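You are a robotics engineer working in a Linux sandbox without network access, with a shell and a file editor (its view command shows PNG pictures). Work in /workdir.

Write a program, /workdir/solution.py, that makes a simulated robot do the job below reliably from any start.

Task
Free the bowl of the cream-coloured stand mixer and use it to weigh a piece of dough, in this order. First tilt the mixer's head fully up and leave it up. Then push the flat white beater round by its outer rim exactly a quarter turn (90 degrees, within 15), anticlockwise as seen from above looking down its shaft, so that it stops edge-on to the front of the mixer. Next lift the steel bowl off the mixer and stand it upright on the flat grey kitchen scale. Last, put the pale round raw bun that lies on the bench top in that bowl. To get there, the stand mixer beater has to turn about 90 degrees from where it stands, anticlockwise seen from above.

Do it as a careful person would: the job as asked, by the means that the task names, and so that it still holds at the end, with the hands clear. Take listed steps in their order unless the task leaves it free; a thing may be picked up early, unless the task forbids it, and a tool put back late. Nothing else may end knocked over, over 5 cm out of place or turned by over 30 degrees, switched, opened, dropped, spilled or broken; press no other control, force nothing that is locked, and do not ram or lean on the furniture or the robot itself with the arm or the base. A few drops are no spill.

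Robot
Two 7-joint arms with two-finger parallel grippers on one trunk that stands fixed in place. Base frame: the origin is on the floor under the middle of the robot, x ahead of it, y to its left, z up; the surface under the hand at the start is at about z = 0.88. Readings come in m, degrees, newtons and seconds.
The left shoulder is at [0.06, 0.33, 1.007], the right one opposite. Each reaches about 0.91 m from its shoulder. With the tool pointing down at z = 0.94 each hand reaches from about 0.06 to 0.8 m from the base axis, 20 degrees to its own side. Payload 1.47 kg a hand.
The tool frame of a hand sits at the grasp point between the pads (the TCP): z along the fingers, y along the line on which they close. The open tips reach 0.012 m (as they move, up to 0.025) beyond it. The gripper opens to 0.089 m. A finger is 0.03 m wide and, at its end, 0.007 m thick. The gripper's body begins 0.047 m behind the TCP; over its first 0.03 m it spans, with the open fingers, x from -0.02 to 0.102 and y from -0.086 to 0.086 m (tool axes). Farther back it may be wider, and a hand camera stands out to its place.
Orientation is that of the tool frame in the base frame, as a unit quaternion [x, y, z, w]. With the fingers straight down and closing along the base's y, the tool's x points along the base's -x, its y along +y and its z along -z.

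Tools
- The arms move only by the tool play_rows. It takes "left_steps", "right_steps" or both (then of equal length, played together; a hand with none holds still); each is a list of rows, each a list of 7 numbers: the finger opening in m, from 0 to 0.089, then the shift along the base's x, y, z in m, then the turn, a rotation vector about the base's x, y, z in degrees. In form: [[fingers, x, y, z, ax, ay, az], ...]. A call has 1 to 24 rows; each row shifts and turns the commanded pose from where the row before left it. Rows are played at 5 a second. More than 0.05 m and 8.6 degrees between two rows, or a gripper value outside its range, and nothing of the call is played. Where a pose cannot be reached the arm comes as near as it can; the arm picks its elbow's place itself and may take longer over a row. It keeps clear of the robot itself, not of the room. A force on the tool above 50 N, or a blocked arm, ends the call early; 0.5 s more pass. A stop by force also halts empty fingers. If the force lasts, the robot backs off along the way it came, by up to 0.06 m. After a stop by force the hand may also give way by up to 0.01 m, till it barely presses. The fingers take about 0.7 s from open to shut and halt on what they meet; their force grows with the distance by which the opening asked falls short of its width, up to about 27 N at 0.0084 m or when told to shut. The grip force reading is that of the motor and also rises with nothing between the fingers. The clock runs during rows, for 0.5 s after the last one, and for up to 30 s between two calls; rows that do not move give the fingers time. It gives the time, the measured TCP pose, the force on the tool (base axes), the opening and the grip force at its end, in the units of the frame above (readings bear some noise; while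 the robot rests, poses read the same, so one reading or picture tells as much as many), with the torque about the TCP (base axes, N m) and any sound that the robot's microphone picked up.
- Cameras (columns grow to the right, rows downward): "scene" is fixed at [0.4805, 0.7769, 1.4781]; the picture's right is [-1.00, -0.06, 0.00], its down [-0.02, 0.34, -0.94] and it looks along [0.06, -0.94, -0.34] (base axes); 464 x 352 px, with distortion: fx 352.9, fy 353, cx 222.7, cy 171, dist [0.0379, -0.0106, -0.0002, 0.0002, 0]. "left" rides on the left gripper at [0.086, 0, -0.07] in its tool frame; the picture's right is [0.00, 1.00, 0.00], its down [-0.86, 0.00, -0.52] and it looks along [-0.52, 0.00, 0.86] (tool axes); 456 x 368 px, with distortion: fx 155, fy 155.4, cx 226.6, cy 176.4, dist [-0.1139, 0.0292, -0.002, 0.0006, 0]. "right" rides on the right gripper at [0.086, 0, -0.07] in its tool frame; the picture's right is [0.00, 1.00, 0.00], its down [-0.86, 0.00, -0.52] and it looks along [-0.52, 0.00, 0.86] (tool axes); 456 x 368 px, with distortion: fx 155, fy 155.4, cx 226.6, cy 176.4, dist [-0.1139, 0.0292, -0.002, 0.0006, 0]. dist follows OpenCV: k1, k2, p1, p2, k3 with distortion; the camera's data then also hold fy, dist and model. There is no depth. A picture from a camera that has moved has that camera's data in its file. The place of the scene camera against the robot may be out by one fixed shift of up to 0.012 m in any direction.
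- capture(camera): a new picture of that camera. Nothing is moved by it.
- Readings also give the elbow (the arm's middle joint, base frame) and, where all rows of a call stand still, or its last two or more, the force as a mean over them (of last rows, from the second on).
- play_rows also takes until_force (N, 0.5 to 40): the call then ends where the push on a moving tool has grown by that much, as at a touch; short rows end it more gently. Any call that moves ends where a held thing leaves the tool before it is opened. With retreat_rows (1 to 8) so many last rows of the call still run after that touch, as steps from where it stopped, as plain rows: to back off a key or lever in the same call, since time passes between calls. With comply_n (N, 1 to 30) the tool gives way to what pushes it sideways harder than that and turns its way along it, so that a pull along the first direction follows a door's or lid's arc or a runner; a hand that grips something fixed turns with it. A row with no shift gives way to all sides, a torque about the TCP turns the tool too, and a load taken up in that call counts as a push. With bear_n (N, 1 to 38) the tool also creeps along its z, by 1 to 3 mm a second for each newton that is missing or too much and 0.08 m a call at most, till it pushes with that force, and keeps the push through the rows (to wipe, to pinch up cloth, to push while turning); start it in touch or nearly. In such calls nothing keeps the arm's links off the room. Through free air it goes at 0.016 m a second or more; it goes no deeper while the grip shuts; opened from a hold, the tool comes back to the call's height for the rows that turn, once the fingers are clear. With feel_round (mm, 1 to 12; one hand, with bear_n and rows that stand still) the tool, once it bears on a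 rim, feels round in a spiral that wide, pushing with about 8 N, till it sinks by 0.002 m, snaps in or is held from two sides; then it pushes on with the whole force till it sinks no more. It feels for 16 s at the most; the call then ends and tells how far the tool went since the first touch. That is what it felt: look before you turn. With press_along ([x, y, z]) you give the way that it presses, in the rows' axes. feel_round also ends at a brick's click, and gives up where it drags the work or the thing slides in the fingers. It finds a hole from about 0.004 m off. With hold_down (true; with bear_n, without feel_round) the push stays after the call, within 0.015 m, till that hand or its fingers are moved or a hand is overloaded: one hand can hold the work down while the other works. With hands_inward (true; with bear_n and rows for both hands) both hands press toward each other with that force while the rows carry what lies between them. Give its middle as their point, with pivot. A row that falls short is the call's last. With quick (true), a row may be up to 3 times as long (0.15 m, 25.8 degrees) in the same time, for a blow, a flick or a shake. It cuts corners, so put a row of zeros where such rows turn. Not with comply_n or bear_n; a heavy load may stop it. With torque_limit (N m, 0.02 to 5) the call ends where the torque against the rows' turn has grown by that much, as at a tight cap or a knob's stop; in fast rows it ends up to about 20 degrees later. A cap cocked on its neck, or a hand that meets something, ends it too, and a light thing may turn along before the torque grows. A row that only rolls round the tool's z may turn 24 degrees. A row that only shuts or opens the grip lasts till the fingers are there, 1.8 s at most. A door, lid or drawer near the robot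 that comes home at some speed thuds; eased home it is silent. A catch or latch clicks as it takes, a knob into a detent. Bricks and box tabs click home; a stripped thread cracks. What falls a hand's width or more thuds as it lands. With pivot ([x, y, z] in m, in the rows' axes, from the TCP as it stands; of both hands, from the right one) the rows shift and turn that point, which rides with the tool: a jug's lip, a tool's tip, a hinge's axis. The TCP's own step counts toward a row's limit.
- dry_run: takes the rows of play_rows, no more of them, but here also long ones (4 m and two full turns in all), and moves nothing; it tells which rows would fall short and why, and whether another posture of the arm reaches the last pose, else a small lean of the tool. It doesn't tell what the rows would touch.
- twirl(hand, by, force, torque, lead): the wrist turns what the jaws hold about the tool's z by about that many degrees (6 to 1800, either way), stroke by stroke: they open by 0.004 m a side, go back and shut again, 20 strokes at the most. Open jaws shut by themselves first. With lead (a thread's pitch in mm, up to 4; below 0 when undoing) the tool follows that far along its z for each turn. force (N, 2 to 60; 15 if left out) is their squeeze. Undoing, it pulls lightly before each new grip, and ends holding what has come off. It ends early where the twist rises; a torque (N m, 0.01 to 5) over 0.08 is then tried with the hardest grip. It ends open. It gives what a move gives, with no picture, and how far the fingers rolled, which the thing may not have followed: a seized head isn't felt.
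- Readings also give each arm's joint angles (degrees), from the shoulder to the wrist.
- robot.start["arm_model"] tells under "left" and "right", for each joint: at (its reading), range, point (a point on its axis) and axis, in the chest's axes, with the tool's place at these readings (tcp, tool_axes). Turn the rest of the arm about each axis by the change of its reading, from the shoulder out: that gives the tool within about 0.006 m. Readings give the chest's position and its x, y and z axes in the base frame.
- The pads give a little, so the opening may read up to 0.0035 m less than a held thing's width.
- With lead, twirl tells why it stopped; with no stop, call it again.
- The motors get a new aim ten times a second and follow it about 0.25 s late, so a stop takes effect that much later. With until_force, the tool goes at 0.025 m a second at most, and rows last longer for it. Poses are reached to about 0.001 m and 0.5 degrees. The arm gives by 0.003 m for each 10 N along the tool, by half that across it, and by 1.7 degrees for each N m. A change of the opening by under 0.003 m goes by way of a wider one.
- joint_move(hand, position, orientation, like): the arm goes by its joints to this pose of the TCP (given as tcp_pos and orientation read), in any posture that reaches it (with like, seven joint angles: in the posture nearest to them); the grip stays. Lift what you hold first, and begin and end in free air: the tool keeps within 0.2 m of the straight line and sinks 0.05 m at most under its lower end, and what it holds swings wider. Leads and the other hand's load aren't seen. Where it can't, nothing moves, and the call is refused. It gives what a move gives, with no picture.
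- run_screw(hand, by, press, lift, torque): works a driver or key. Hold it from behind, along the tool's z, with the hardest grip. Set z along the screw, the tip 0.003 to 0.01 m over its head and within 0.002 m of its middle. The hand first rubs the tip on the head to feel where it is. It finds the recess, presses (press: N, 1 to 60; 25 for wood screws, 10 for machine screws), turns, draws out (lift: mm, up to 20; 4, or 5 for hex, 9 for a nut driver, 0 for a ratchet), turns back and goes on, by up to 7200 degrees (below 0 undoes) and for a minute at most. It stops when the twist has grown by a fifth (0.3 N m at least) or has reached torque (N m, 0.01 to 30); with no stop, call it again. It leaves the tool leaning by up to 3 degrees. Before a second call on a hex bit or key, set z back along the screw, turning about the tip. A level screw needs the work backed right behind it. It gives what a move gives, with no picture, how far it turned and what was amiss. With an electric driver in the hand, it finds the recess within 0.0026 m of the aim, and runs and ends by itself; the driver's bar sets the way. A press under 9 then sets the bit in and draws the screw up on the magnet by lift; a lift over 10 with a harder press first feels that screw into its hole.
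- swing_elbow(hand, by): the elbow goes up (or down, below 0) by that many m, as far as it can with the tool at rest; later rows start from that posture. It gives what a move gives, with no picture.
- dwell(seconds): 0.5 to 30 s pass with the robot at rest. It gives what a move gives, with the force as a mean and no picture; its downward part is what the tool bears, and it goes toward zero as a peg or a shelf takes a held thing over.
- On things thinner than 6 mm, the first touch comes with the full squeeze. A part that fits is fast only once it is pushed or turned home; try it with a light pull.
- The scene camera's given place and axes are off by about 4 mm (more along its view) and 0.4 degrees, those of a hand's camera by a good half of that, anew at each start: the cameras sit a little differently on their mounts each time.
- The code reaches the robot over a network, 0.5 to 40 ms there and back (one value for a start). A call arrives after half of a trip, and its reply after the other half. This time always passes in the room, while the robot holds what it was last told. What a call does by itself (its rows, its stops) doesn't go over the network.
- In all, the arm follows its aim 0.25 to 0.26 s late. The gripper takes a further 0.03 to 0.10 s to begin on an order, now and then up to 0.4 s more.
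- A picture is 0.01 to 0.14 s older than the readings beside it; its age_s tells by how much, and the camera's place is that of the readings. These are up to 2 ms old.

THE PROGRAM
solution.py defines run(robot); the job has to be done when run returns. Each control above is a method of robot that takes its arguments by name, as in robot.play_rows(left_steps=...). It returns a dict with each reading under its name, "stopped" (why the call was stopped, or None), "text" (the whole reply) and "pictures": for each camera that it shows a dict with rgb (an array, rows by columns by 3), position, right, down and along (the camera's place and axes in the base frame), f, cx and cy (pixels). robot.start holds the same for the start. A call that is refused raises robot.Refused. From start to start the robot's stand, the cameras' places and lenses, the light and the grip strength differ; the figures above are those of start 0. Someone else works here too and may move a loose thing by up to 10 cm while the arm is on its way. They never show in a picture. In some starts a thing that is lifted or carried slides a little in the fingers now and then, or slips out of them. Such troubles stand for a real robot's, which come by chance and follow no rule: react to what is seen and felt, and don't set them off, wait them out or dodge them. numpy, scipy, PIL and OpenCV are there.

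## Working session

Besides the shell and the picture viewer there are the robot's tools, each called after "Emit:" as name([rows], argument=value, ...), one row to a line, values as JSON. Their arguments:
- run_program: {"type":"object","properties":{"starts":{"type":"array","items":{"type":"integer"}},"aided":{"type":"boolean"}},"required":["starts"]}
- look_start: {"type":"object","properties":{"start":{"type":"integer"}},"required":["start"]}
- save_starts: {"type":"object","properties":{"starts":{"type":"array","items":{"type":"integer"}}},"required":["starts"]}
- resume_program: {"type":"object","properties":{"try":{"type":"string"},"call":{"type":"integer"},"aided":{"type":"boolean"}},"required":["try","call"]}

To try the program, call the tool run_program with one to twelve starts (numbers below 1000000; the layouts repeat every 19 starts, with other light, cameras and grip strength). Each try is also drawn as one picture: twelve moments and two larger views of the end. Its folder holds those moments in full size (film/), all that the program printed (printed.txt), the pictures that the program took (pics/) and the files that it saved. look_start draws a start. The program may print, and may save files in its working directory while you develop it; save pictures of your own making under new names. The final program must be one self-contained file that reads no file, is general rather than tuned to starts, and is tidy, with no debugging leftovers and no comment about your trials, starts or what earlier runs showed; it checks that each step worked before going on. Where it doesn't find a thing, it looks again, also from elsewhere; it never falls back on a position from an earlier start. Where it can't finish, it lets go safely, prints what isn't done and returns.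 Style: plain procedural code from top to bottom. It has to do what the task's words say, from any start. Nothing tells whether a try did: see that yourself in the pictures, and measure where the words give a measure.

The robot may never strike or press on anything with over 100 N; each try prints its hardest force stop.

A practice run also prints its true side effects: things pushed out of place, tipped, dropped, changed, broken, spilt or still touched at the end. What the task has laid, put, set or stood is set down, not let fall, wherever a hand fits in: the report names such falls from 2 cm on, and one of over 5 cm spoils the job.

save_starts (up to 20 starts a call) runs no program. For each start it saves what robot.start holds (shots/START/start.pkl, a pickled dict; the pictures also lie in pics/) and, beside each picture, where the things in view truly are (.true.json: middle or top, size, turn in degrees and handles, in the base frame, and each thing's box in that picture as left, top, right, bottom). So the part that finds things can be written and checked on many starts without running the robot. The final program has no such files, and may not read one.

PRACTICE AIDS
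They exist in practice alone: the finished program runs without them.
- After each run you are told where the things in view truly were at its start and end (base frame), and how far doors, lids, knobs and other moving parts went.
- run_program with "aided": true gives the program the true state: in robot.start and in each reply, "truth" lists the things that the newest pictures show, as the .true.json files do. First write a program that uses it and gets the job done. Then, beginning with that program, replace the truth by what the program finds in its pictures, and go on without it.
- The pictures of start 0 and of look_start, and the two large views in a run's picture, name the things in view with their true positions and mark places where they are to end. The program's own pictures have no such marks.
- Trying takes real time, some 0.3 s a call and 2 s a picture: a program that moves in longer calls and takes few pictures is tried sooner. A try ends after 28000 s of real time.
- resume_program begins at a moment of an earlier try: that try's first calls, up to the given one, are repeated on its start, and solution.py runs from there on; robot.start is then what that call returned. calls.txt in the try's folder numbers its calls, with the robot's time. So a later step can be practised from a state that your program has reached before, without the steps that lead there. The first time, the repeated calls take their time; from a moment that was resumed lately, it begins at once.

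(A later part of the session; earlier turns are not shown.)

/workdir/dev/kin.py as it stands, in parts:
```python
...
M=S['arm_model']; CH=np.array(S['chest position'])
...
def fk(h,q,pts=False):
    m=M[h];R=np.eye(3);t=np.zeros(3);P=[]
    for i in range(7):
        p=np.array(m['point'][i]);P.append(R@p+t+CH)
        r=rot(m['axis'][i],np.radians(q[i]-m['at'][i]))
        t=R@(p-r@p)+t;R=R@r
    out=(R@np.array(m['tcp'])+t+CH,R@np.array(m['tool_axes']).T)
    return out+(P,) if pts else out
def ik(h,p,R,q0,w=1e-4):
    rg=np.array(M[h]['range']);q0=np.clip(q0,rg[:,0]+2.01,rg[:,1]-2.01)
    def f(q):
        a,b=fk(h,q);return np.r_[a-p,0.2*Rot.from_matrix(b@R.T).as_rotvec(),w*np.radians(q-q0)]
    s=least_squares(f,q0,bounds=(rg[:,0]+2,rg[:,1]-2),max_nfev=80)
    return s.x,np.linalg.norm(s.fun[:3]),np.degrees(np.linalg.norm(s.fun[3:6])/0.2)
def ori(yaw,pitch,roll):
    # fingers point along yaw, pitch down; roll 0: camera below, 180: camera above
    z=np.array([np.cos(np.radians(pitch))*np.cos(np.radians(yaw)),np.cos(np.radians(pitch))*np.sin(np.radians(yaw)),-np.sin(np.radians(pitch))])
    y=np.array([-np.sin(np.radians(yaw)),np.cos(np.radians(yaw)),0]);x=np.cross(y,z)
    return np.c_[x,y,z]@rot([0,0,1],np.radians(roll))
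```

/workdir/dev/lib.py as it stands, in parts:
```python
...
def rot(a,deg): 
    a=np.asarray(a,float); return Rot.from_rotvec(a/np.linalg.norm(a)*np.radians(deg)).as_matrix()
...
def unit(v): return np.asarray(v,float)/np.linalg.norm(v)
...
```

View /workdir/m.png

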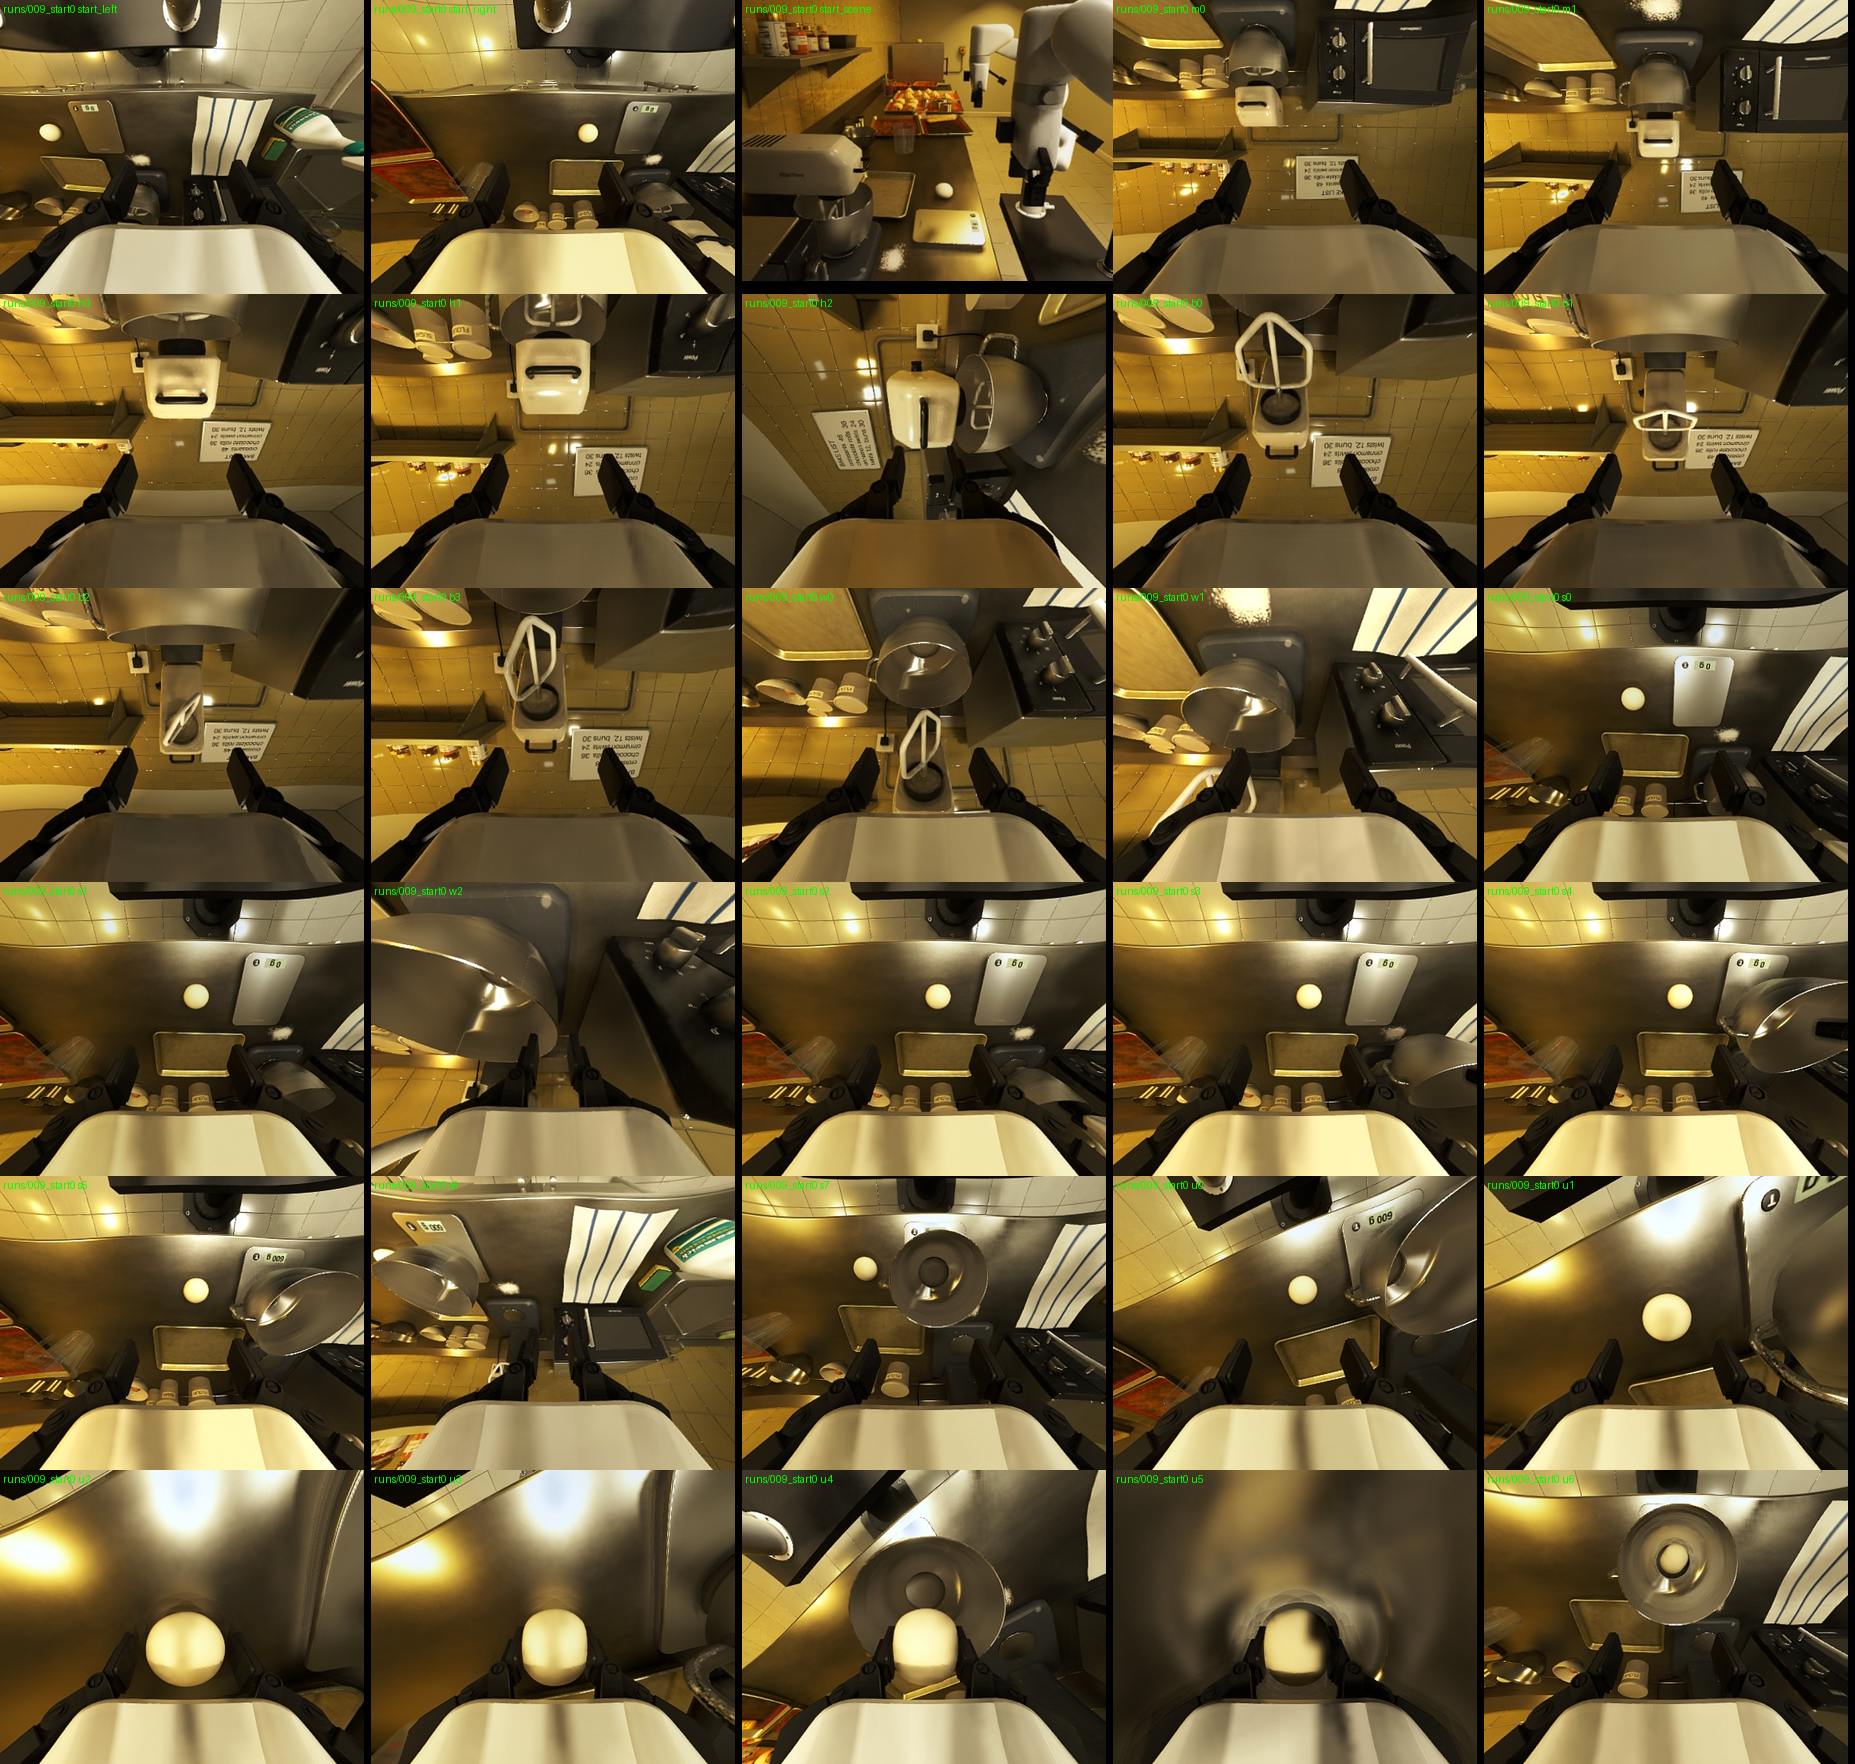

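View /workdir/start0/pics/000_scene.png

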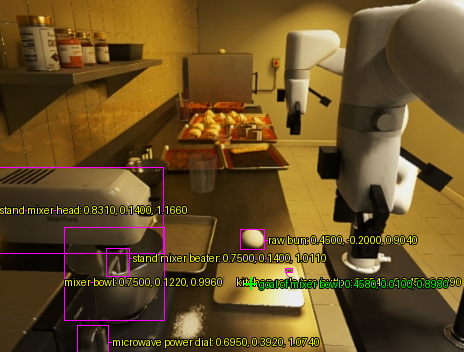

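```bash
cd /workdir/dev; cat > t3.py <<'EOF'
from kin import *
np.set_printoptions(precision=3,suppress=True,linewidth=160)
print(M['left']['range'],M['left']['at'])
print(np.array(M['left']['point']),np.array(M['left']['axis']),M['left']['tcp'])
def fam(h,p,R,n=40):
    rs=np.random.RandomState(0);rg=np.array(M[h]['range']);out=[]
    for k in range(n):
        q0=rs.uniform(np.maximum(rg[:,0],-170),np.minimum(rg[:,1],170));q0[3]=110
        r=ik(h,np.array(p),R,q0)
        if r[1]<.002 and r[2]<1: out.append(r[0])
    return out
for yaw,pitch in((-6,-15),(-6,0),(-20,-10)):
  for p in ([.715,.195,1.155],):
    print(yaw,pitch,p)
    for q in sorted(fam('left',p,ori(yaw,pitch,-90)),key=lambda q:q[0]):
        e=fk('left',q,1)[2][3]
        if e[2]>1.0 and q[0]>-70:print('   ',q.round().astype(int).tolist(),'elbow',e)
EOF
python3 t3.py; grep -h "" ../runs/005_start1/printed.txt | cut -c1-220 | head -40
```

```text
[[-175.0, 175.0], [-116.0, 118.0], [-175.0, 175.0], [-3.0, 181.0], [-175.0, 175.0], [-95.0, 178.0], [-175.0, 175.0]] [87.07, -51.28, -32.66, 97.01, -30.97, 125.08, -133.79]
[[0.06  0.33  0.   ]
 [0.06  0.33  0.   ]
 [0.048 0.558 0.183]
 [0.078 0.532 0.218]
 [0.274 0.385 0.469]
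 [0.274 0.385 0.469]
 [0.327 0.331 0.372]] [[ 0.     0.    -1.   ]
 [ 0.999  0.051  0.   ]
 [ 0.04  -0.779 -0.625]
 [ 0.824  0.38  -0.421]
 [-0.567  0.59  -0.576]
 [ 0.721  0.693 -0.   ]
 [-0.001  0.001  1.   ]] [0.3271, 0.3303, 0.2225]
-6 -15 [0.715, 0.195, 1.155]
    [-58, 23, 77, 119, -173, 53, 61] elbow [0.169 0.407 1.273]
    [-26, 41, 57, 114, 5, -71, -128] elbow [0.272 0.386 1.208]
    [-15, 7, 30, 118, -171, 50, 78] elbow [0.146 0.326 1.292]
    [-10, 7, 24, 118, -171, 50, 79] elbow [0.145 0.323 1.292]
    [-3, 29, 23, 114, 9, -69, -107] elbow [0.247 0.318 1.238]
    [8, 28, 9, 115, 9, -68, -100] elbow [0.24  0.296 1.241]
    [25, 28, -12, 115, 10, -67, -91] elbow [0.231 0.263 1.241]
    [33, 29, -22, 115, 11, -67, -86] elbow [0.226 0.246 1.239]
    [38, 7, -26, 118, -170, 49, 85] elbow [0.139 0.296 1.292]
    [39, 31, -30, 115, 11, -66, -82] elbow [0.223 0.232 1.236]
    [54, 38, -51, 116, 11, -64, -68] elbow [0.214 0.188 1.219]
    [88, 63, -94, 115, -170, 39, 146] elbow [0.12  0.073 1.144]
    [122, -22, -103, 119, -173, 53, 61] elbow [0.169 0.407 1.273]
    [122, -22, -103, 119, -173, 53, 61] elbow [0.169 0.407 1.273]
-6 0 [0.715, 0.195, 1.155]
    [-62, 20, 81, 111, -157, 31, 50] elbow [0.156 0.4   1.28 ]
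    [-35, 34, 69, 116, 25, -55, -138] elbow [0.234 0.392 1.241]
    [-30, 91, 118, 109, 16, -76, 153] elbow [0.337 0.438 1.027]
    [-15, 5, 28, 109, -163, 25, 72] elbow [0.137 0.325 1.294]
    [-10, 19, 32, 119, 19, -49, -113] elbow [0.2   0.326 1.27 ]
    [2, 17, 17, 119, 17, -48, -107] elbow [0.194 0.309 1.272]
    [9, 17, 9, 120, 16, -48, -104] elbow [0.19  0.301 1.273]
    [15, 16, 2, 120, 15, -47, -101] elbow [0.188 0.293 1.273]
    [25, 16, -9, 120, 13, -47, -97] elbow [0.184 0.283 1.273]
    [31, 5, -19, 109, -165, 24, 78] elbow [0.133 0.306 1.294]
    [38, 18, -26, 120, 11, -46, -90] elbow [0.179 0.265 1.272]
    [40, 5, -28, 109, -166, 24, 79] elbow [0.133 0.302 1.294]
    [58, 23, -52, 121, 4, -45, -75] elbow [0.172 0.228 1.263]
    [75, 11, -65, 108, -170, 22, 91] elbow [0.127 0.268 1.29 ]
    [89, 59, -96, 110, 159, 28, 168] elbow [0.117 0.084 1.164]
    [89, 34, -87, 108, 173, 22, 130] elbow [0.115 0.166 1.249]
    [89, 34, -87, 108, 173, 22, 130] elbow [0.115 0.166 1.249]
    [145, -81, -71, 110, 20, -73, 164] elbow [0.324 0.453 1.068]
-20 -10 [0.715, 0.195, 1.155]
    [-66, 52, 92, 112, 173, 31, 44] elbow [0.2   0.519 1.189]
    [-65, 26, 81, 114, 166, 36, 76] elbow [0.166 0.431 1.266]
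    [-63, 22, 79, 114, 166, 37, 81] elbow [0.161 0.414 1.274]
    [-61, 90, 104, 112, -173, 31, -9] elbow [0.248 0.561 1.017]
    [-43, 42, 67, 119, -11, -55, -121] elbow [0.248 0.441 1.21 ]
    [-34, 33, 51, 118, -14, -57, -106] elbow [0.238 0.401 1.235]
    [-20, 27, 32, 117, -15, -59, -94] elbow [0.232 0.364 1.247]
    [-9, 25, 18, 117, -16, -60, -88] elbow [0.229 0.341 1.251]
    [5, 24, 1, 116, -16, -62, -80] elbow [0.227 0.316 1.253]
    [5, 5, 4, 115, 164, 42, 104] elbow [0.139 0.319 1.294]
    [9, 24, -4, 116, -16, -62, -78] elbow [0.226 0.308 1.253]
    [21, 25, -19, 116, -16, -63, -72] elbow [0.225 0.285 1.251]
    [33, 28, -35, 115, -16, -65, -64] elbow [0.224 0.259 1.245]
    [41, 32, -45, 115, -16, -66, -58] elbow [0.224 0.237 1.237]
    [45, 34, -51, 114, -15, -67, -54] elbow [0.225 0.224 1.231]
    [79, 17, -75, 117, 164, 46, 120] elbow [0.128 0.245 1.284]
    [114, -52, -88, 112, 173, 31, 44] elbow [0.2   0.519 1.189]
    [135, -92, -70, 119, 9, -54, 164] elbow [0.303 0.502 1.014]
[[-0.1571  0.2292  0.9606]
 [-0.9658 -0.2387 -0.101 ]
 [ 0.2062 -0.9437  0.2588]]
go t 33.1 p [0.7007 0.1957 1.138 ] z [ 0.96  -0.105  0.258] F [-0.5, 0.5, 0.3] T [-0.01, -0.01, -0.01] open 0.0001 18.7 q [134, -10, -118, 123, -172, 54, 86] stop None []
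go t 35.1 p [0.7784 0.189  1.161 ] z [ 0.96  -0.105  0.258] F [-1.0, -0.2, 0.3] T [-0.01, 0.03, 0.02] open 0.0001 18.9 q [144, -28, -123, 103, -175, 47, 73] stop None []
   head 49.6 beater 0.0 bowl {'centre': [0.8, 0.122, 0.996], 'yaw': -90.0, 'tilt': 0, 'foot_top_z': [0.92, 1.071]}
phi0 t 37.1 p [0.7706 0.1938 1.1709] z [ 0.961 -0.1    0.258] F [0.0, -0.3, -0.1] T [-0.01, 0.03, 0.01] open 0.0001 19.4 q [145, -24, -126, 104, -173, 46, 60] stop None []
   head 49.6 beater 11.7 bowl {'centre': [0.8, 0.122, 0.996], 'yaw': -90.0, 'tilt': 0, 'foot_top_z': [0.92, 1.071]}
   head 49.6 beater 11.7 bowl {'centre': [0.8, 0.122, 0.996], 'yaw': -90.0, 'tilt': 0, 'foot_top_z': [0.92, 1.071]}
phi15 t 39.0 p [0.7619 0.1946 1.1814] z [ 0.96  -0.103  0.262] F [0.4, -0.5, -0.4] T [0.0, 0.03, -0.04] open 0.0001 18.7 q [146, -20, -128, 105, -173, 45, 47] stop None []
   head 49.7 beater 26.2 bowl {'centre': [0.8, 0.122, 0.996], 'yaw': -90.0, 'tilt': 0, 'foot_top_z': [0.92, 1.071]}
phi30 t 40.6 p [0.7531 0.192  1.192 ] z [ 0.961 -0.106  0.255] F [0.1, 0.4, 0.4] T [-0.01, 0.01, 0.02] open 0.0001 18.4 q [149, -16, -132, 106, -171, 43, 34] stop None []
   head 49.7 beater 38.9 bowl {'centre': [0.8, 0.122, 0.996], 'yaw': -90.0, 'tilt': 0, 'foot_top_z': [0.92, 1.071]}
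phi45 t 42.1 p [0.7464 0.1862 1.202 ] z [ 0.961 -0.102  0.256] F [-0.5, 0.0, 0.4] T [0.04, -0.01, 0.02] open 0.0001 18.8 q [150, -14, -133, 106, -169, 42, 19] stop None []
   head 49.7 beater 53.0 bowl {'centre': [0.8, 0.122, 0.996], 'yaw': -90.0, 'tilt': 0, 'foot_top_z': [0.92, 1.071]}
   head 49.7 beater 53.0 bowl {'centre': [0.8, 0.122, 0.996], 'yaw': -90.0, 'tilt': 0, 'foot_top_z': [0.92, 1.071]}
phi60 t 43.7 p [0.7413 0.1767 1.2106] z [ 0.96  -0.104  0.259] F [0.6, -0.1, -0.2] T [-0.01, 0.01, -0.01] open 0.0001 18.4 q [151, -12, -133, 106, -168, 42, 4] stop None []
   head 49.7 beater 67.5 bowl {'centre': [0.8, 0.122, 0.996], 'yaw': -90.0, 'tilt': 0, 'foot_top_z': [0.92, 1.071]}
phi75 t 45.2 p [0.7377 0.1652 1.2175] z [ 0.96  -0.099  0.261] F [-0.6, 1.1, -0.1] T [-0.02, 0.01, -0.01] open 0.0001 18.7 q [152, -12, -133, 106, -165, 42, -11] stop None []
   head 49.7 beater 82.0 bowl {'centre': [0.8, 0.122, 0.996], 'yaw': -90.0, 'tilt': 0, 'foot_top_z': [0.92, 1.071]}
phi90 t 46.8 p [0.7348 0.1515 1.2225] z [ 0.96  -0.101  0.26 ] F [-0.6, -0.8, 0.0] T [0.0, -0.01, 0.01] open 0.0001 19.0 q [151, -12, -130, 105, -163, 42, -28] stop None []
   head 49.7 beater 98.9 bowl {'centre': [0.8, 0.122, 0.996], 'yaw': -90.0, 'tilt': 0, 'foot_top_z': [0.92, 1.071]}
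   head 49.7 beater 98.9 bowl {'centre': [0.8, 0.122, 0.996], 'yaw': -90.0, 'tilt': 0, 'foot_top_z': [0.92, 1.071]}
go t 48.8 p [0.636  0.1724 1.221 ] z [ 0.96  -0.101  0.26 ] F [0.5, 0.0, -0.2] T [0.02, -0.02, -0.03] open 0.0001 18.5 q [147, 16, -132, 125, -163, 39, -5] stop None []
   head 49.7 beater 98.9 bowl {'centre': [0.8, 0.122, 0.996], 'yaw': -90.0, 'tilt': 0, 'foot_top_z': [0.92, 1.071]}
go t 50.3 p [0.621  0.1398 1.2997] z [ 1.    -0.001  0.001] F [-0.4, 0.6, -0.2] T [0.01, 0.02, -0.03] open 0.0888 0.1 q [124, 28, -123, 104, -118, -2, -39] stop None []
   head 49.7 beater 98.9 bowl {'centre': [0.8, 0.122, 0.996], 'yaw': -90.0, 'tilt': 0, 'foot_top_z': [0.92, 1.071]}
go t 51.6 p [0.6206 0.1403 1.2012] z [1.    0.    0.001] F [0.1, -0.3, -0.7] T [-0.05, 0.02, 0.0] open 0.0888 0.2 q [136, 22, -122, 118, -136, 17, -24] stop None []
   head 49.7 beater 98.9 bowl {'centre': [0.8, 0.122, 0.996], 'yaw': -90.0, 'tilt': 0, 'foot_top_z': [0.92, 1.071]}
go t 53.6 p [0.6212 0.2411 1.2198] z [ 0.704 -0.001 -0.71 ] F [-0.3, 0.3, -0.2] T [0.01, -0.02, -0.01] open 0.04 0.0 q [49, 40, -94, 55, -119, -76, -17] stop None []
   head 49.7 beater 98.9 bowl {'centre': [0.8, 0.122, 0.996], 'yaw': -90.0, 'tilt': 0, 'foot_top_z': [0.92, 1.071]}
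go t 54.6 p [0.6773 0.2396 1.1889] z [ 0.707  0.004 -0.707] F [0.4, 0.0, -0.3] T [0.01, 0.03, 0.0] open 0.04 0.1 q [26, 50, -90, 28, -105, -80, -7] stop None []
resync
go t 56.0 p [0.7077 0.2405 1.1509] z [ 0.711  0.004 -0.704] F [-0.4, -0.2, 0.0] T [0.02, 0.04, 0.0] open 0.04 0.1 q [22, 55, -93, 24, -98, -78, -6] stop None []
fingers t 57.2 p [0.7077 0.2405 1.1509] z [ 0.711  0.004 -0.704] F [-0.9, -0.1, 0.0] T [0.02, 0.0, -0.01] open 0.0001 18.9 q [22, 55, -93, 24, -99, -78, -6] stop None []
fingers t 58.5 p [0.7077 0.2405 1.1509] z [ 0.711  0.004 -0.704] F [0.3, -1.3, -0.2] T [-0.02, -0.02, -0.01] open 0.0001 19.0 q [22, 55, -93, 24, -99, -78, -6] stop None []
   head 49.7 beater 98.9 bowl {'centre': [0.8, 0.122, 0.996], 'yaw': -90.0, 'tilt': 0, 'foot_top_z': [0.92, 1.071]}
resync
go t 61.2 p [0.7226 0.2402 1.1304] z [ 0.714 -0.009 -0.7  ] F [-0.3, -0.5, 0.7] T [0.02, 0.01, 0.0] open 0.0001 18.4 q [26, 59, -100, 33, -91, -77, -11] stop None []
   head 49.7 beater 98.9 bowl {'centre': [0.8, 0.122, 0.996], 'yaw': -90.0, 'tilt': 0, 'foot_top_z': [0.92, 1.071]}
```

```bash
cd /workdir/dev; cat > bsim.py <<'EOF'
import numpy as np
from lib import rot,ori,unit
np.set_printoptions(precision=4,suppress=True,linewidth=160)
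Rh=rot([0,1,0],50);a=Rh@[0,0,1];f=Rh@[-1,0,0];l=np.array([0,1.,0])
prof=np.array([(0,.018),(.045,.022),(.054,.036),(.050,.086),(.045,.093),(0,.124)])
def dens(pl,n=12): return np.concatenate([np.linspace(pl[i],pl[i+1],n) for i in range(len(pl)-1)])
PR=dens(prof);PR=np.r_[PR,PR*[-1,1],dens(np.array([(0,0),(0,.124)]),20)]
def beater(phi):
    c,s=np.cos(np.radians(phi)),np.sin(np.radians(phi));w=c*l+s*f
    return PR[:,:1]*w-PR[:,1:]*a
SL=.1
def dfinger(P,p,R):
    q=(P-p)@R
    hy=.007+SL*np.clip(.025-q[:,2],0,None)
    d=np.stack([abs(q[:,0])-.015,abs(q[:,1])-hy,np.maximum(q[:,2]-.025,-.047-q[:,2])],1)
    return np.linalg.norm(np.maximum(d,0),axis=1)+np.minimum(d.max(1),0)-.0045,q
def dbody(P,p,R):
    q=(P-p)@R
    d=np.stack([np.maximum(q[:,0]-.102,-.02-q[:,0]),abs(q[:,1])-.086,q[:,2]+.047],1)
    return np.linalg.norm(np.maximum(d,0),axis=1)+np.minimum(d.max(1),0)-.0045
def sim(path,phi=0,verbose=False):
    mb=1
    for k,(p,R) in enumerate(path):
        n=0
        while dfinger(beater(phi),p,R)[0].min()<0 and n<60: phi+=.25;n+=1
        d,q=dfinger(beater(phi),p,R);i=d.argmin();b=dbody(beater(phi),p,R).min();mb=min(mb,b)
        if n>=60: return None,mb
        if verbose and k%3==0: print(k,p,round(phi,1),'touch',round(d[i],4),PR[i],q[i],'body',round(b,4))
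    return phi,mb
if __name__=='__main__':
    u=ori(-6,-15,0)[:,2]
    def P(phi):
        c,s=np.cos(np.radians(phi)),np.sin(np.radians(phi))
        w=c*l+s*f;n=-s*l+c*f;m=unit(n-(n@u)*u)
        C=-.088*a+.052*w
        y=-m;R=np.c_[np.cross(y,u),y,u]
        return C-m*.0115-u*.005,R
    for SL in(0,.1,.2):
        print(SL,[sim([P(t) for t in np.arange(-25,e+.1,2.5)])[0] for e in range(0,91,15)])
    print([11.7,26.2,38.9,53,67.5,82,98.9])
EOF
python3 bsim.py
```

```text
0 [6.0, 18.5, 32.0, 46.0, 60.5, 75.25, 92.25]
0.1 [11.0, 23.0, 35.5, 49.5, 63.75, 78.25, 93.0]
0.2 [16.0, 27.5, 39.5, 53.0, 67.0, 81.5, 96.0]
[11.7, 26.2, 38.9, 53, 67.5, 82, 98.9]
```

```bash
cd /workdir/dev; cat > t4.py <<'EOF'
import bsim,itertools
from bsim import *
bsim.SL=.17
def mk(R,dep,rad,back,p0,p1):
    u=R[:,2]
    def P(phi):
        c,s=np.cos(np.radians(phi)),np.sin(np.radians(phi))
        w=c*l+s*f;n=-s*l+c*f;m=unit(n-(n@u)*u)
        off=.0045+.015*abs(m@R[:,0])+.009*abs(m@R[:,1])
        return -dep*a+rad*w-m*off-u*back,R
    return [P(t) for t in np.linspace(p0,p1,40)]
for yaw,pitch in((0,0),(-10,-10),(-10,-20)):
  for dep,rad,back in((.085,.05,.01),(.08,.052,.01),(.085,.055,.008)):
    R=ori(yaw,pitch,-90);path=mk(R,dep,rad,back,-25,90)
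    res=[];st=[]
    for e in [np.zeros(3)]+[np.array(e)*.004 for e in itertools.product((-1,1),repeat=3)]:
        res.append(sim([(p+e,R) for p,R in path]));st.append(dfinger(beater(0),path[0][0]+e,R)[0].min())
    print(yaw,pitch,dep,rad,back,[r[0] for r in res],'body',round(min(r[1] for r in res),4),'start gap',round(min(st),4))
R=ori(0,0,-90);sim(mk(R,.085,.05,.01,-25,90),verbose=True)
R=ori(-10,-10,-90);sim(mk(R,.085,.05,.01,-25,90),verbose=True)
EOF
python3 t4.py
```

```text
0 0 0.085 0.05 0.01 [90.0, 95.75, None, 85.5, 85.75, 95.75, None, 85.5, None] body 0.005 start gap -0.007
0 0 0.08 0.052 0.01 [None, None, None, 85.5, None, None, None, 85.75, None] body 0.0007 start gap -0.0082
0 0 0.085 0.055 0.008 [90.0, 95.25, None, 85.5, 85.75, 95.25, None, 85.5, 85.75] body 0.0017 start gap -0.0045
-10 -10 0.085 0.05 0.01 [91.75, 96.25, 97.0, 87.25, 88.0, 94.75, 96.5, 85.75, 87.5] body 0.0113 start gap 0.0009
-10 -10 0.08 0.052 0.01 [92.25, 96.75, 97.0, 87.75, 88.0, 95.25, 96.75, 86.25, 87.75] body 0.0069 start gap -0.0009
-10 -10 0.085 0.055 0.008 [92.75, 97.5, 97.5, 88.5, 88.5, 96.25, 97.25, 87.25, 88.25] body 0.009 start gap 0.0035
-10 -20 0.085 0.05 0.01 [92.0, 96.25, 96.75, 87.25, 87.75, 95.0, 96.25, 86.0, 87.5] body 0.0109 start gap 0.0047
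-10 -20 0.08 0.052 0.01 [92.0, 96.25, 96.75, 87.5, 87.75, 95.25, 96.5, 86.25, 87.5] body 0.0063 start gap 0.0037
-10 -20 0.085 0.055 0.008 [92.5, 97.0, 97.25, 88.0, 88.25, 96.25, 97.0, 87.5, 88.0] body 0.009 start gap 0.0075
0 [-0.0615  0.0349 -0.0879] 12.2 touch 0.0 [0.0164 0.1127] [ 0.0189 -0.0181 -0.0271] body 0.009
3 [-0.0662  0.0416 -0.0823] 14.5 touch 0.0001 [0.0245 0.1071] [ 0.0178 -0.0182 -0.0198] body 0.0137
6 [-0.071   0.047  -0.0751] 18.8 touch 0.0001 [0.0327 0.1015] [ 0.016  -0.018  -0.0135] body 0.0185
9 [-0.076   0.0505 -0.0676] 26.5 touch 0.0001 [0.0368 0.0986] [ 0.0175 -0.0168 -0.0101] body 0.0235
12 [-0.0809  0.0531 -0.064 ] 26.5 touch 0.0002 [0.0409 0.0958] [ 0.0165 -0.0164 -0.0042] body 0.0284
15 [-0.0857  0.055  -0.0592] 29.0 touch 0.0 [0.0409 0.0958] [ 0.0193 -0.0128 -0.0004] body 0.0332
18 [-0.0902  0.0558 -0.0534] 34.8 touch 0.0 [0.045 0.093] [ 0.0188 -0.0133  0.0025] body 0.0378
21 [-0.0944  0.055  -0.0469] 40.2 touch 0.0001 [0.0473 0.0898] [ 0.0189 -0.0126  0.006 ] body 0.0419
24 [-0.0981  0.0524 -0.0403] 47.2 touch 0.0 [0.0491 0.0873] [ 0.0191 -0.0118  0.0081] body 0.0457
27 [-0.1013  0.0483 -0.0339] 55.0 touch 0.0001 [0.05  0.086] [ 0.0196 -0.01    0.0091] body 0.0488
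30 [-0.1039  0.0426 -0.0281] 62.8 touch 0.0002 [0.0504 0.0815] [ 0.0196 -0.0101  0.0127] body 0.0494
33 [-0.1057  0.0358 -0.0232] 71.2 touch 0.0001 [0.0504 0.0815] [ 0.0196 -0.0074  0.0127] body 0.0496
36 [-0.1069  0.028  -0.0192] 80.5 touch 0.0001 [0.0507 0.0769] [ 0.0196 -0.0081  0.0158] body 0.0496
39 [-0.1073  0.0195 -0.0163] 90.0 touch 0.0 [0.0507 0.0769] [ 0.0195 -0.0058  0.0157] body 0.0496
0 [-0.0595  0.0398 -0.0894] 0 touch 0.006 [0.0245 0.1071] [ 0.019  -0.0236 -0.0157] body 0.0166
3 [-0.0637  0.0461 -0.0827] 0 touch 0.0021 [0.0327 0.1015] [ 0.0156 -0.0192 -0.0083] body 0.0206
6 [-0.0684  0.0507 -0.0748] 8.2 touch 0.0 [0.0368 0.0986] [ 0.0158 -0.0166 -0.0051] body 0.0245
9 [-0.0726  0.0537 -0.0707] 12.5 touch 0.0 [0.0368 0.0986] [ 0.0189 -0.014  -0.0025] body 0.0284
12 [-0.0767  0.056  -0.0661] 18.8 touch 0.0001 [0.0409 0.0958] [ 0.0179 -0.0147  0.0005] body 0.032
15 [-0.0809  0.0574 -0.0607] 24.8 touch 0.0002 [0.045 0.093] [ 0.0167 -0.015   0.0031] body 0.0353
18 [-0.0849  0.0576 -0.0547] 31.8 touch 0.0001 [0.0455 0.0924] [ 0.0188 -0.013   0.0045] body 0.0383
21 [-0.0889  0.0563 -0.0482] 39.0 touch 0.0001 [0.0473 0.0898] [ 0.0191 -0.0123  0.0066] body 0.0407
24 [-0.0926  0.0535 -0.0418] 46.8 touch 0.0001 [0.0491 0.0873] [ 0.0191 -0.0118  0.0083] body 0.0427
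27 [-0.0959  0.0493 -0.0356] 54.8 touch 0.0 [0.05  0.086] [ 0.0195 -0.0101  0.0091] body 0.0441
30 [-0.0987  0.0438 -0.0298] 63.2 touch 0.0001 [0.0504 0.0815] [ 0.0195 -0.0098  0.0129] body 0.0449
33 [-0.101   0.037  -0.0248] 72.5 touch 0.0002 [0.0507 0.0769] [ 0.0196 -0.0097  0.0165] body 0.0451
36 [-0.1027  0.0293 -0.0206] 82.0 touch 0.0001 [0.0511 0.0724] [ 0.0193 -0.0095  0.0203] body 0.0447
39 [-0.1036  0.0212 -0.0175] 91.8 touch 0.0002 [0.0515 0.0678] [ 0.0192 -0.0092  0.0243] body 0.0437
```

```bash
cd /workdir/dev; cat > t5.py <<'EOF'
from kin import *
np.set_printoptions(precision=3,suppress=True,linewidth=160)
def show(p,R,q0):
    q,e,a=ik('left',np.array(p),R,np.array(q0,float));P=fk('left',q,1)[2]
    print(p,q.round().astype(int).tolist(),round(e,4),round(a,1),'elbow',P[3],'wrist',P[5])
    return q
show([.42,.26,1.28],ori(0,25,0),[85,-55,-30,130,-80,80,-105])
show([.42,.26,1.28],ori(0,25,0),[87,-51,-33,97,-31,125,-134])
print(fk('left',[-16,-38,16,107,-170,-44,0],1)[2])
for x in(.45,.5,.55):
  for z in(1.2,1.3):
    show([x,.2,z],ori(-10,-15,-90),[-10,15,15,120,5,-65,-100])
    show([x,.2,z],ori(0,15,-90),[100,-50,-50,125,-110,60,0])
EOF
python3 t5.py; head -12 ../runs/009_start8/printed.txt | cut -c1-200; head -20 ../runs/009_start0/calls.txt | cut -c1-300; grep -h "" ../runs/003_start1/printed.txt | cut -c1-220 | head -20
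```

```text
[0.42, 0.26, 1.28] [83, -69, -20, 135, -79, 81, -119] 0.0 0.0 elbow [0.048 0.587 1.157] wrist [0.181 0.326 1.351]
[0.42, 0.26, 1.28] [89, -71, -20, 135, -82, 86, -118] 0.0 0.0 elbow [0.075 0.592 1.147] wrist [0.181 0.327 1.352]
[array([0.06 , 0.33 , 1.007]), array([0.06 , 0.33 , 1.007]), array([-0.113,  0.28 ,  1.238]), array([-0.071,  0.277,  1.269]), array([0.226, 0.262, 1.456]), array([0.226, 0.262, 1.456]), array([0.283, 0.263, 1.346])]
[0.45, 0.2, 1.2] [5, -24, 22, 167, 19, -69, -92] 0.0 0.0 elbow [-0.017  0.317  1.294] wrist [0.234 0.235 1.063]
[0.45, 0.2, 1.2] [74, -61, -26, 150, -96, 62, -7] 0.0 0.0 elbow [0.018 0.562 1.188] wrist [0.209 0.275 1.255]
[0.45, 0.2, 1.3] [6, -39, 18, 158, 19, -45, -95] 0.0 0.0 elbow [-0.088  0.329  1.265] wrist [0.233 0.232 1.163]
[0.45, 0.2, 1.3] [91, -62, -25, 134, -93, 78, -18] 0.0 0.0 elbow [0.087 0.565 1.188] wrist [0.205 0.272 1.341]
[0.5, 0.2, 1.2] [1, -13, 22, 159, 14, -71, -93] 0.0 0.0 elbow [0.04  0.311 1.303] wrist [0.284 0.234 1.063]
[0.5, 0.2, 1.2] [84, -59, -37, 144, -105, 64, -7] 0.0 0.0 elbow [0.066 0.562 1.193] wrist [0.259 0.275 1.255]
[0.5, 0.2, 1.3] [3, -28, 17, 151, 13, -49, -93] 0.0 0.0 elbow [-0.032  0.319  1.29 ] wrist [0.284 0.234 1.163]
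[0.5, 0.2, 1.3] [92, -58, -33, 129, -97, 72, -19] 0.0 0.0 elbow [0.097 0.553 1.201] wrist [0.255 0.272 1.34 ]
[0.55, 0.2, 1.2] [-2, -4, 22, 149, 10, -71, -94] 0.0 0.0 elbow [0.09  0.312 1.303] wrist [0.334 0.232 1.063]
[0.55, 0.2, 1.2] [90, -56, -47, 137, -111, 61, -7] 0.0 0.0 elbow [0.1   0.552 1.202] wrist [0.309 0.275 1.255]
[0.55, 0.2, 1.3] [-1, -17, 18, 143, 10, -51, -93] 0.0 0.0 elbow [0.021 0.313 1.302] wrist [0.334 0.234 1.163]
[0.55, 0.2, 1.3] [95, -53, -41, 123, -101, 66, -19] 0.0 0.0 elbow [0.114 0.538 1.214] wrist [0.305 0.272 1.34 ]
jm t 4.9 p [0.42 0.26 1.28] F [0.3, 0.8, 0.2] T [-0.04, 0.0, -0.02] op 0.0892 0.0 q [-17, -38, 16, 107, -169, -44, -1]  {}
go t 6.4 p [0.442 0.162 1.18 ] F [-0.2, -0.1, 0.0] T [-0.03, 0.02, -0.01] op 0.0892 0.0 q [-35, -48, 39, 121, -150, -34, -2]  {}
go t 7.9 p [0.554 0.191 1.206] F [-0.1, -0.1, 0.5] T [0.01, 0.0, -0.01] op 0.0892 0.0 q [-30, -35, 40, 129, -152, 10, -5]  {}
go t 9.2 p [0.579 0.191 1.274] F [0.3, 0.0, 0.4] T [-0.01, 0.01, 0.03] op 0.0892 0.0 q [-66, -28, 59, 90, -147, -34, -9]  {}
go t 12.3 p [0.575 0.189 1.175] F [0.5, -0.6, 0.0] T [-0.01, -0.04, 0.0] op 0.0398 0.1 q [-2, -23, 17, 131, -134, 18, 54]  {}
go t 15.8 p [0.64  0.19  1.169] F [-0.5, -0.1, 0.7] T [0.01, 0.01, 0.01] op 0.0398 0.0 q [-2, -9, 16, 120, -139, 20, 54]  {}
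fingers t 17.3 p [0.64  0.19  1.169] F [-0.2, 0.4, 1.7] T [-0.11, -0.07, -0.23] op 0.0109 22.3 q [-2, -9, 16, 120, -139, 21, 54]  {'left_mean force': [-0.01, -0.1, 0.58], 'right_mean force': [0.04, 0.
arc t 22.4 p [0.772 0.19  1.362] F [-3.1, 2.1, -3.7] T [0.68, 0.15, -0.23] op 0.0109 22.4 q [-2, 16, 14, 73, -124, 12, 28]  {}
      MOVED arc 22.4 stand mixer speed dial [0.905, 0.117, 1.168] -> [0.959, 0.117, 1.187] None None
   head 44.9 beater 0.0 bowl {'centre': [0.75, 0.172, 0.996], 'yaw': -90.0, 'tilt': 0, 'foot_top_z': [0.92, 1.071]}
top t 26.5 p [0.796 0.19  1.376] F [2.6, 1.0, -4.0] T [0.5, 0.13, 0.01] op 0.0109 21.7 q [-1, 22, 14, 64, -121, 12, 23] stopped in row 18 (left hand): the force on the tool changed by as much as was a
      MOVED top 26.5 stand mixer speed dial [0.959, 0.117, 1.187] -> [0.966, 0.117, 1.186] None None
1 4.4 s joint_move
2 4.4 s capture
3 6.0 s play_rows
4 6.0 s capture
5 7.5 s play_rows
6 7.5 s capture
7 8.8 s play_rows
8 8.8 s capture
9 11.9 s play_rows
10 11.9 s capture
11 15.3 s play_rows
12 16.4 s play_rows
13 21.6 s play_rows
14 23.8 s play_rows
15 24.8 s dwell
16 27.1 s play_rows
17 28.6 s play_rows
18 30.1 s play_rows
19 33.8 s joint_move
20 35.3 s play_rows
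go t 3.7 p [0.6046 0.1389 1.1681] z [ 0.996 -0.    -0.088] F [-1.0, -0.1, 0.6] T [-0.03, -0.02, 0.01] open 0.0393 0.1 q [80.2, -21.9, -48.7, 128.8, -125.8, 43.1, 28.6] stop None []
go t 5.3 p [0.6922 0.1406 1.1692] z [ 0.996  0.002 -0.09 ] F [-0.2, 0.0, 0.0] T [0.02, 0.01, 0.02] open 0.0393 0.1 q [82.7, 7.3, -67.0, 107.4, -130.0, 19.9, 50.3] stop None []
fingers t 6.4 p [0.6922 0.1408 1.1692] z [ 0.996  0.002 -0.088] F [1.0, -1.1, 1.1] T [0.01, 0.0, 0.3] open 0.0107 23.0 q [82.6, 7.3, -66.9, 107.4, -130.0, 20.0, 50.3] stop None []
fingers t 7.5 p [0.6922 0.1408 1.1692] z [ 0.996  0.002 -0.088] F [0.4, 0.7, 1.5] T [-0.03, -0.01, -0.3] open 0.0107 22.9 q [82.6, 7.3, -66.9, 107.4, -130.0, 20.0, 50.3] stop None []
th2 t 8.6 p [0.6931 0.1409 1.1742] z [ 0.995  0.003 -0.097] F [-3.0, 2.4, -11.1] T [-0.13, 0.24, 0.04] open 0.0107 23.1 q [82.5, 7.2, -67.1, 106.7, -128.1, 19.1, 48.1] stop None []
   head 0.9 beater 0.0 bowl {'centre': [0.8, 0.122, 0.996], 'yaw': -90.0, 'tilt': 0, 'foot_top_z': [0.92, 1.071]}
th4 t 9.5 p [0.696  0.1407 1.1866] z [ 0.997  0.006 -0.08 ] F [-4.8, 2.9, -7.4] T [0.03, 0.25, 0.04] open 0.0107 22.8 q [82.1, 7.4, -67.1, 105.3, -127.2, 18.6, 47.0] stop None []
   head 3.4 beater 0.0 bowl {'centre': [0.8, 0.122, 0.996], 'yaw': -90.0, 'tilt': 0, 'foot_top_z': [0.92, 1.071]}
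th6 t 10.4 p [0.6993 0.1405 1.1989] z [ 0.998  0.004 -0.07 ] F [-3.7, 2.8, -6.7] T [0.08, 0.21, -0.02] open 0.0107 22.9 q [81.4, 7.9, -67.0, 103.6, -126.3, 17.7, 46.0] stop None []
   head 5.8 beater 0.0 bowl {'centre': [0.8, 0.122, 0.996], 'yaw': -90.0, 'tilt': 0, 'foot_top_z': [0.92, 1.071]}
th8 t 11.5 p [0.7023 0.1405 1.2082] z [ 0.999  0.002 -0.054] F [-2.9, 2.0, -6.2] T [0.16, 0.21, -0.11] open 0.0107 23.1 q [80.5, 8.4, -66.6, 102.2, -126.9, 17.2, 46.8] stop None []
   head 7.7 beater 0.0 bowl {'centre': [0.8, 0.122, 0.996], 'yaw': -90.0, 'tilt': 0, 'foot_top_z': [0.92, 1.071]}
th10 t 12.4 p [0.7053 0.1407 1.2174] z [ 0.999 -0.003 -0.039] F [-3.3, 2.5, -6.6] T [0.08, 0.21, -0.04] open 0.0107 23.3 q [79.4, 9.0, -66.1, 100.7, -127.7, 16.3, 47.6] stop None []
   head 9.5 beater 0.0 bowl {'centre': [0.8, 0.122, 0.996], 'yaw': -90.0, 'tilt': 0, 'foot_top_z': [0.92, 1.071]}
th14 t 13.6 p [0.7141 0.1405 1.2377] z [ 1.    -0.004 -0.026] F [-3.5, 2.7, -7.4] T [0.12, 0.27, -0.07] open 0.0107 23.0 q [76.6, 11.5, -65.8, 96.3, -125.2, 12.9, 46.5] stop None []
   head 13.7 beater 0.0 bowl {'centre': [0.8, 0.122, 0.996], 'yaw': -90.0, 'tilt': 0, 'foot_top_z': [0.92, 1.071]}
th18 t 14.7 p [0.7238 0.1407 1.2565] z [ 1.    -0.005 -0.001] F [-4.0, 3.2, -4.6] T [0.36, 0.19, -0.12] open 0.0107 22.9 q [74.4, 15.1, -66.6, 91.6, -124.9, 9.8, 48.9] stop None []
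   head 17.7 beater 0.0 bowl {'centre': [0.8, 0.122, 0.996], 'yaw': -90.0, 'tilt': 0, 'foot_top_z': [0.92, 1.071]}
th22 t 15.8 p [0.7347 0.1404 1.275 ] z [ 1.    -0.003  0.019] F [-4.9, 3.0, -6.1] T [0.27, 0.19, -0.15] open 0.0107 22.5 q [70.0, 18.1, -65.3, 86.5, -122.7, 6.9, 48.8] stop None []
   head 21.7 beater 0.0 bowl {'centre': [0.8, 0.122, 0.996], 'yaw': -90.0, 'tilt': 0, 'foot_top_z': [0.92, 1.071]}
```

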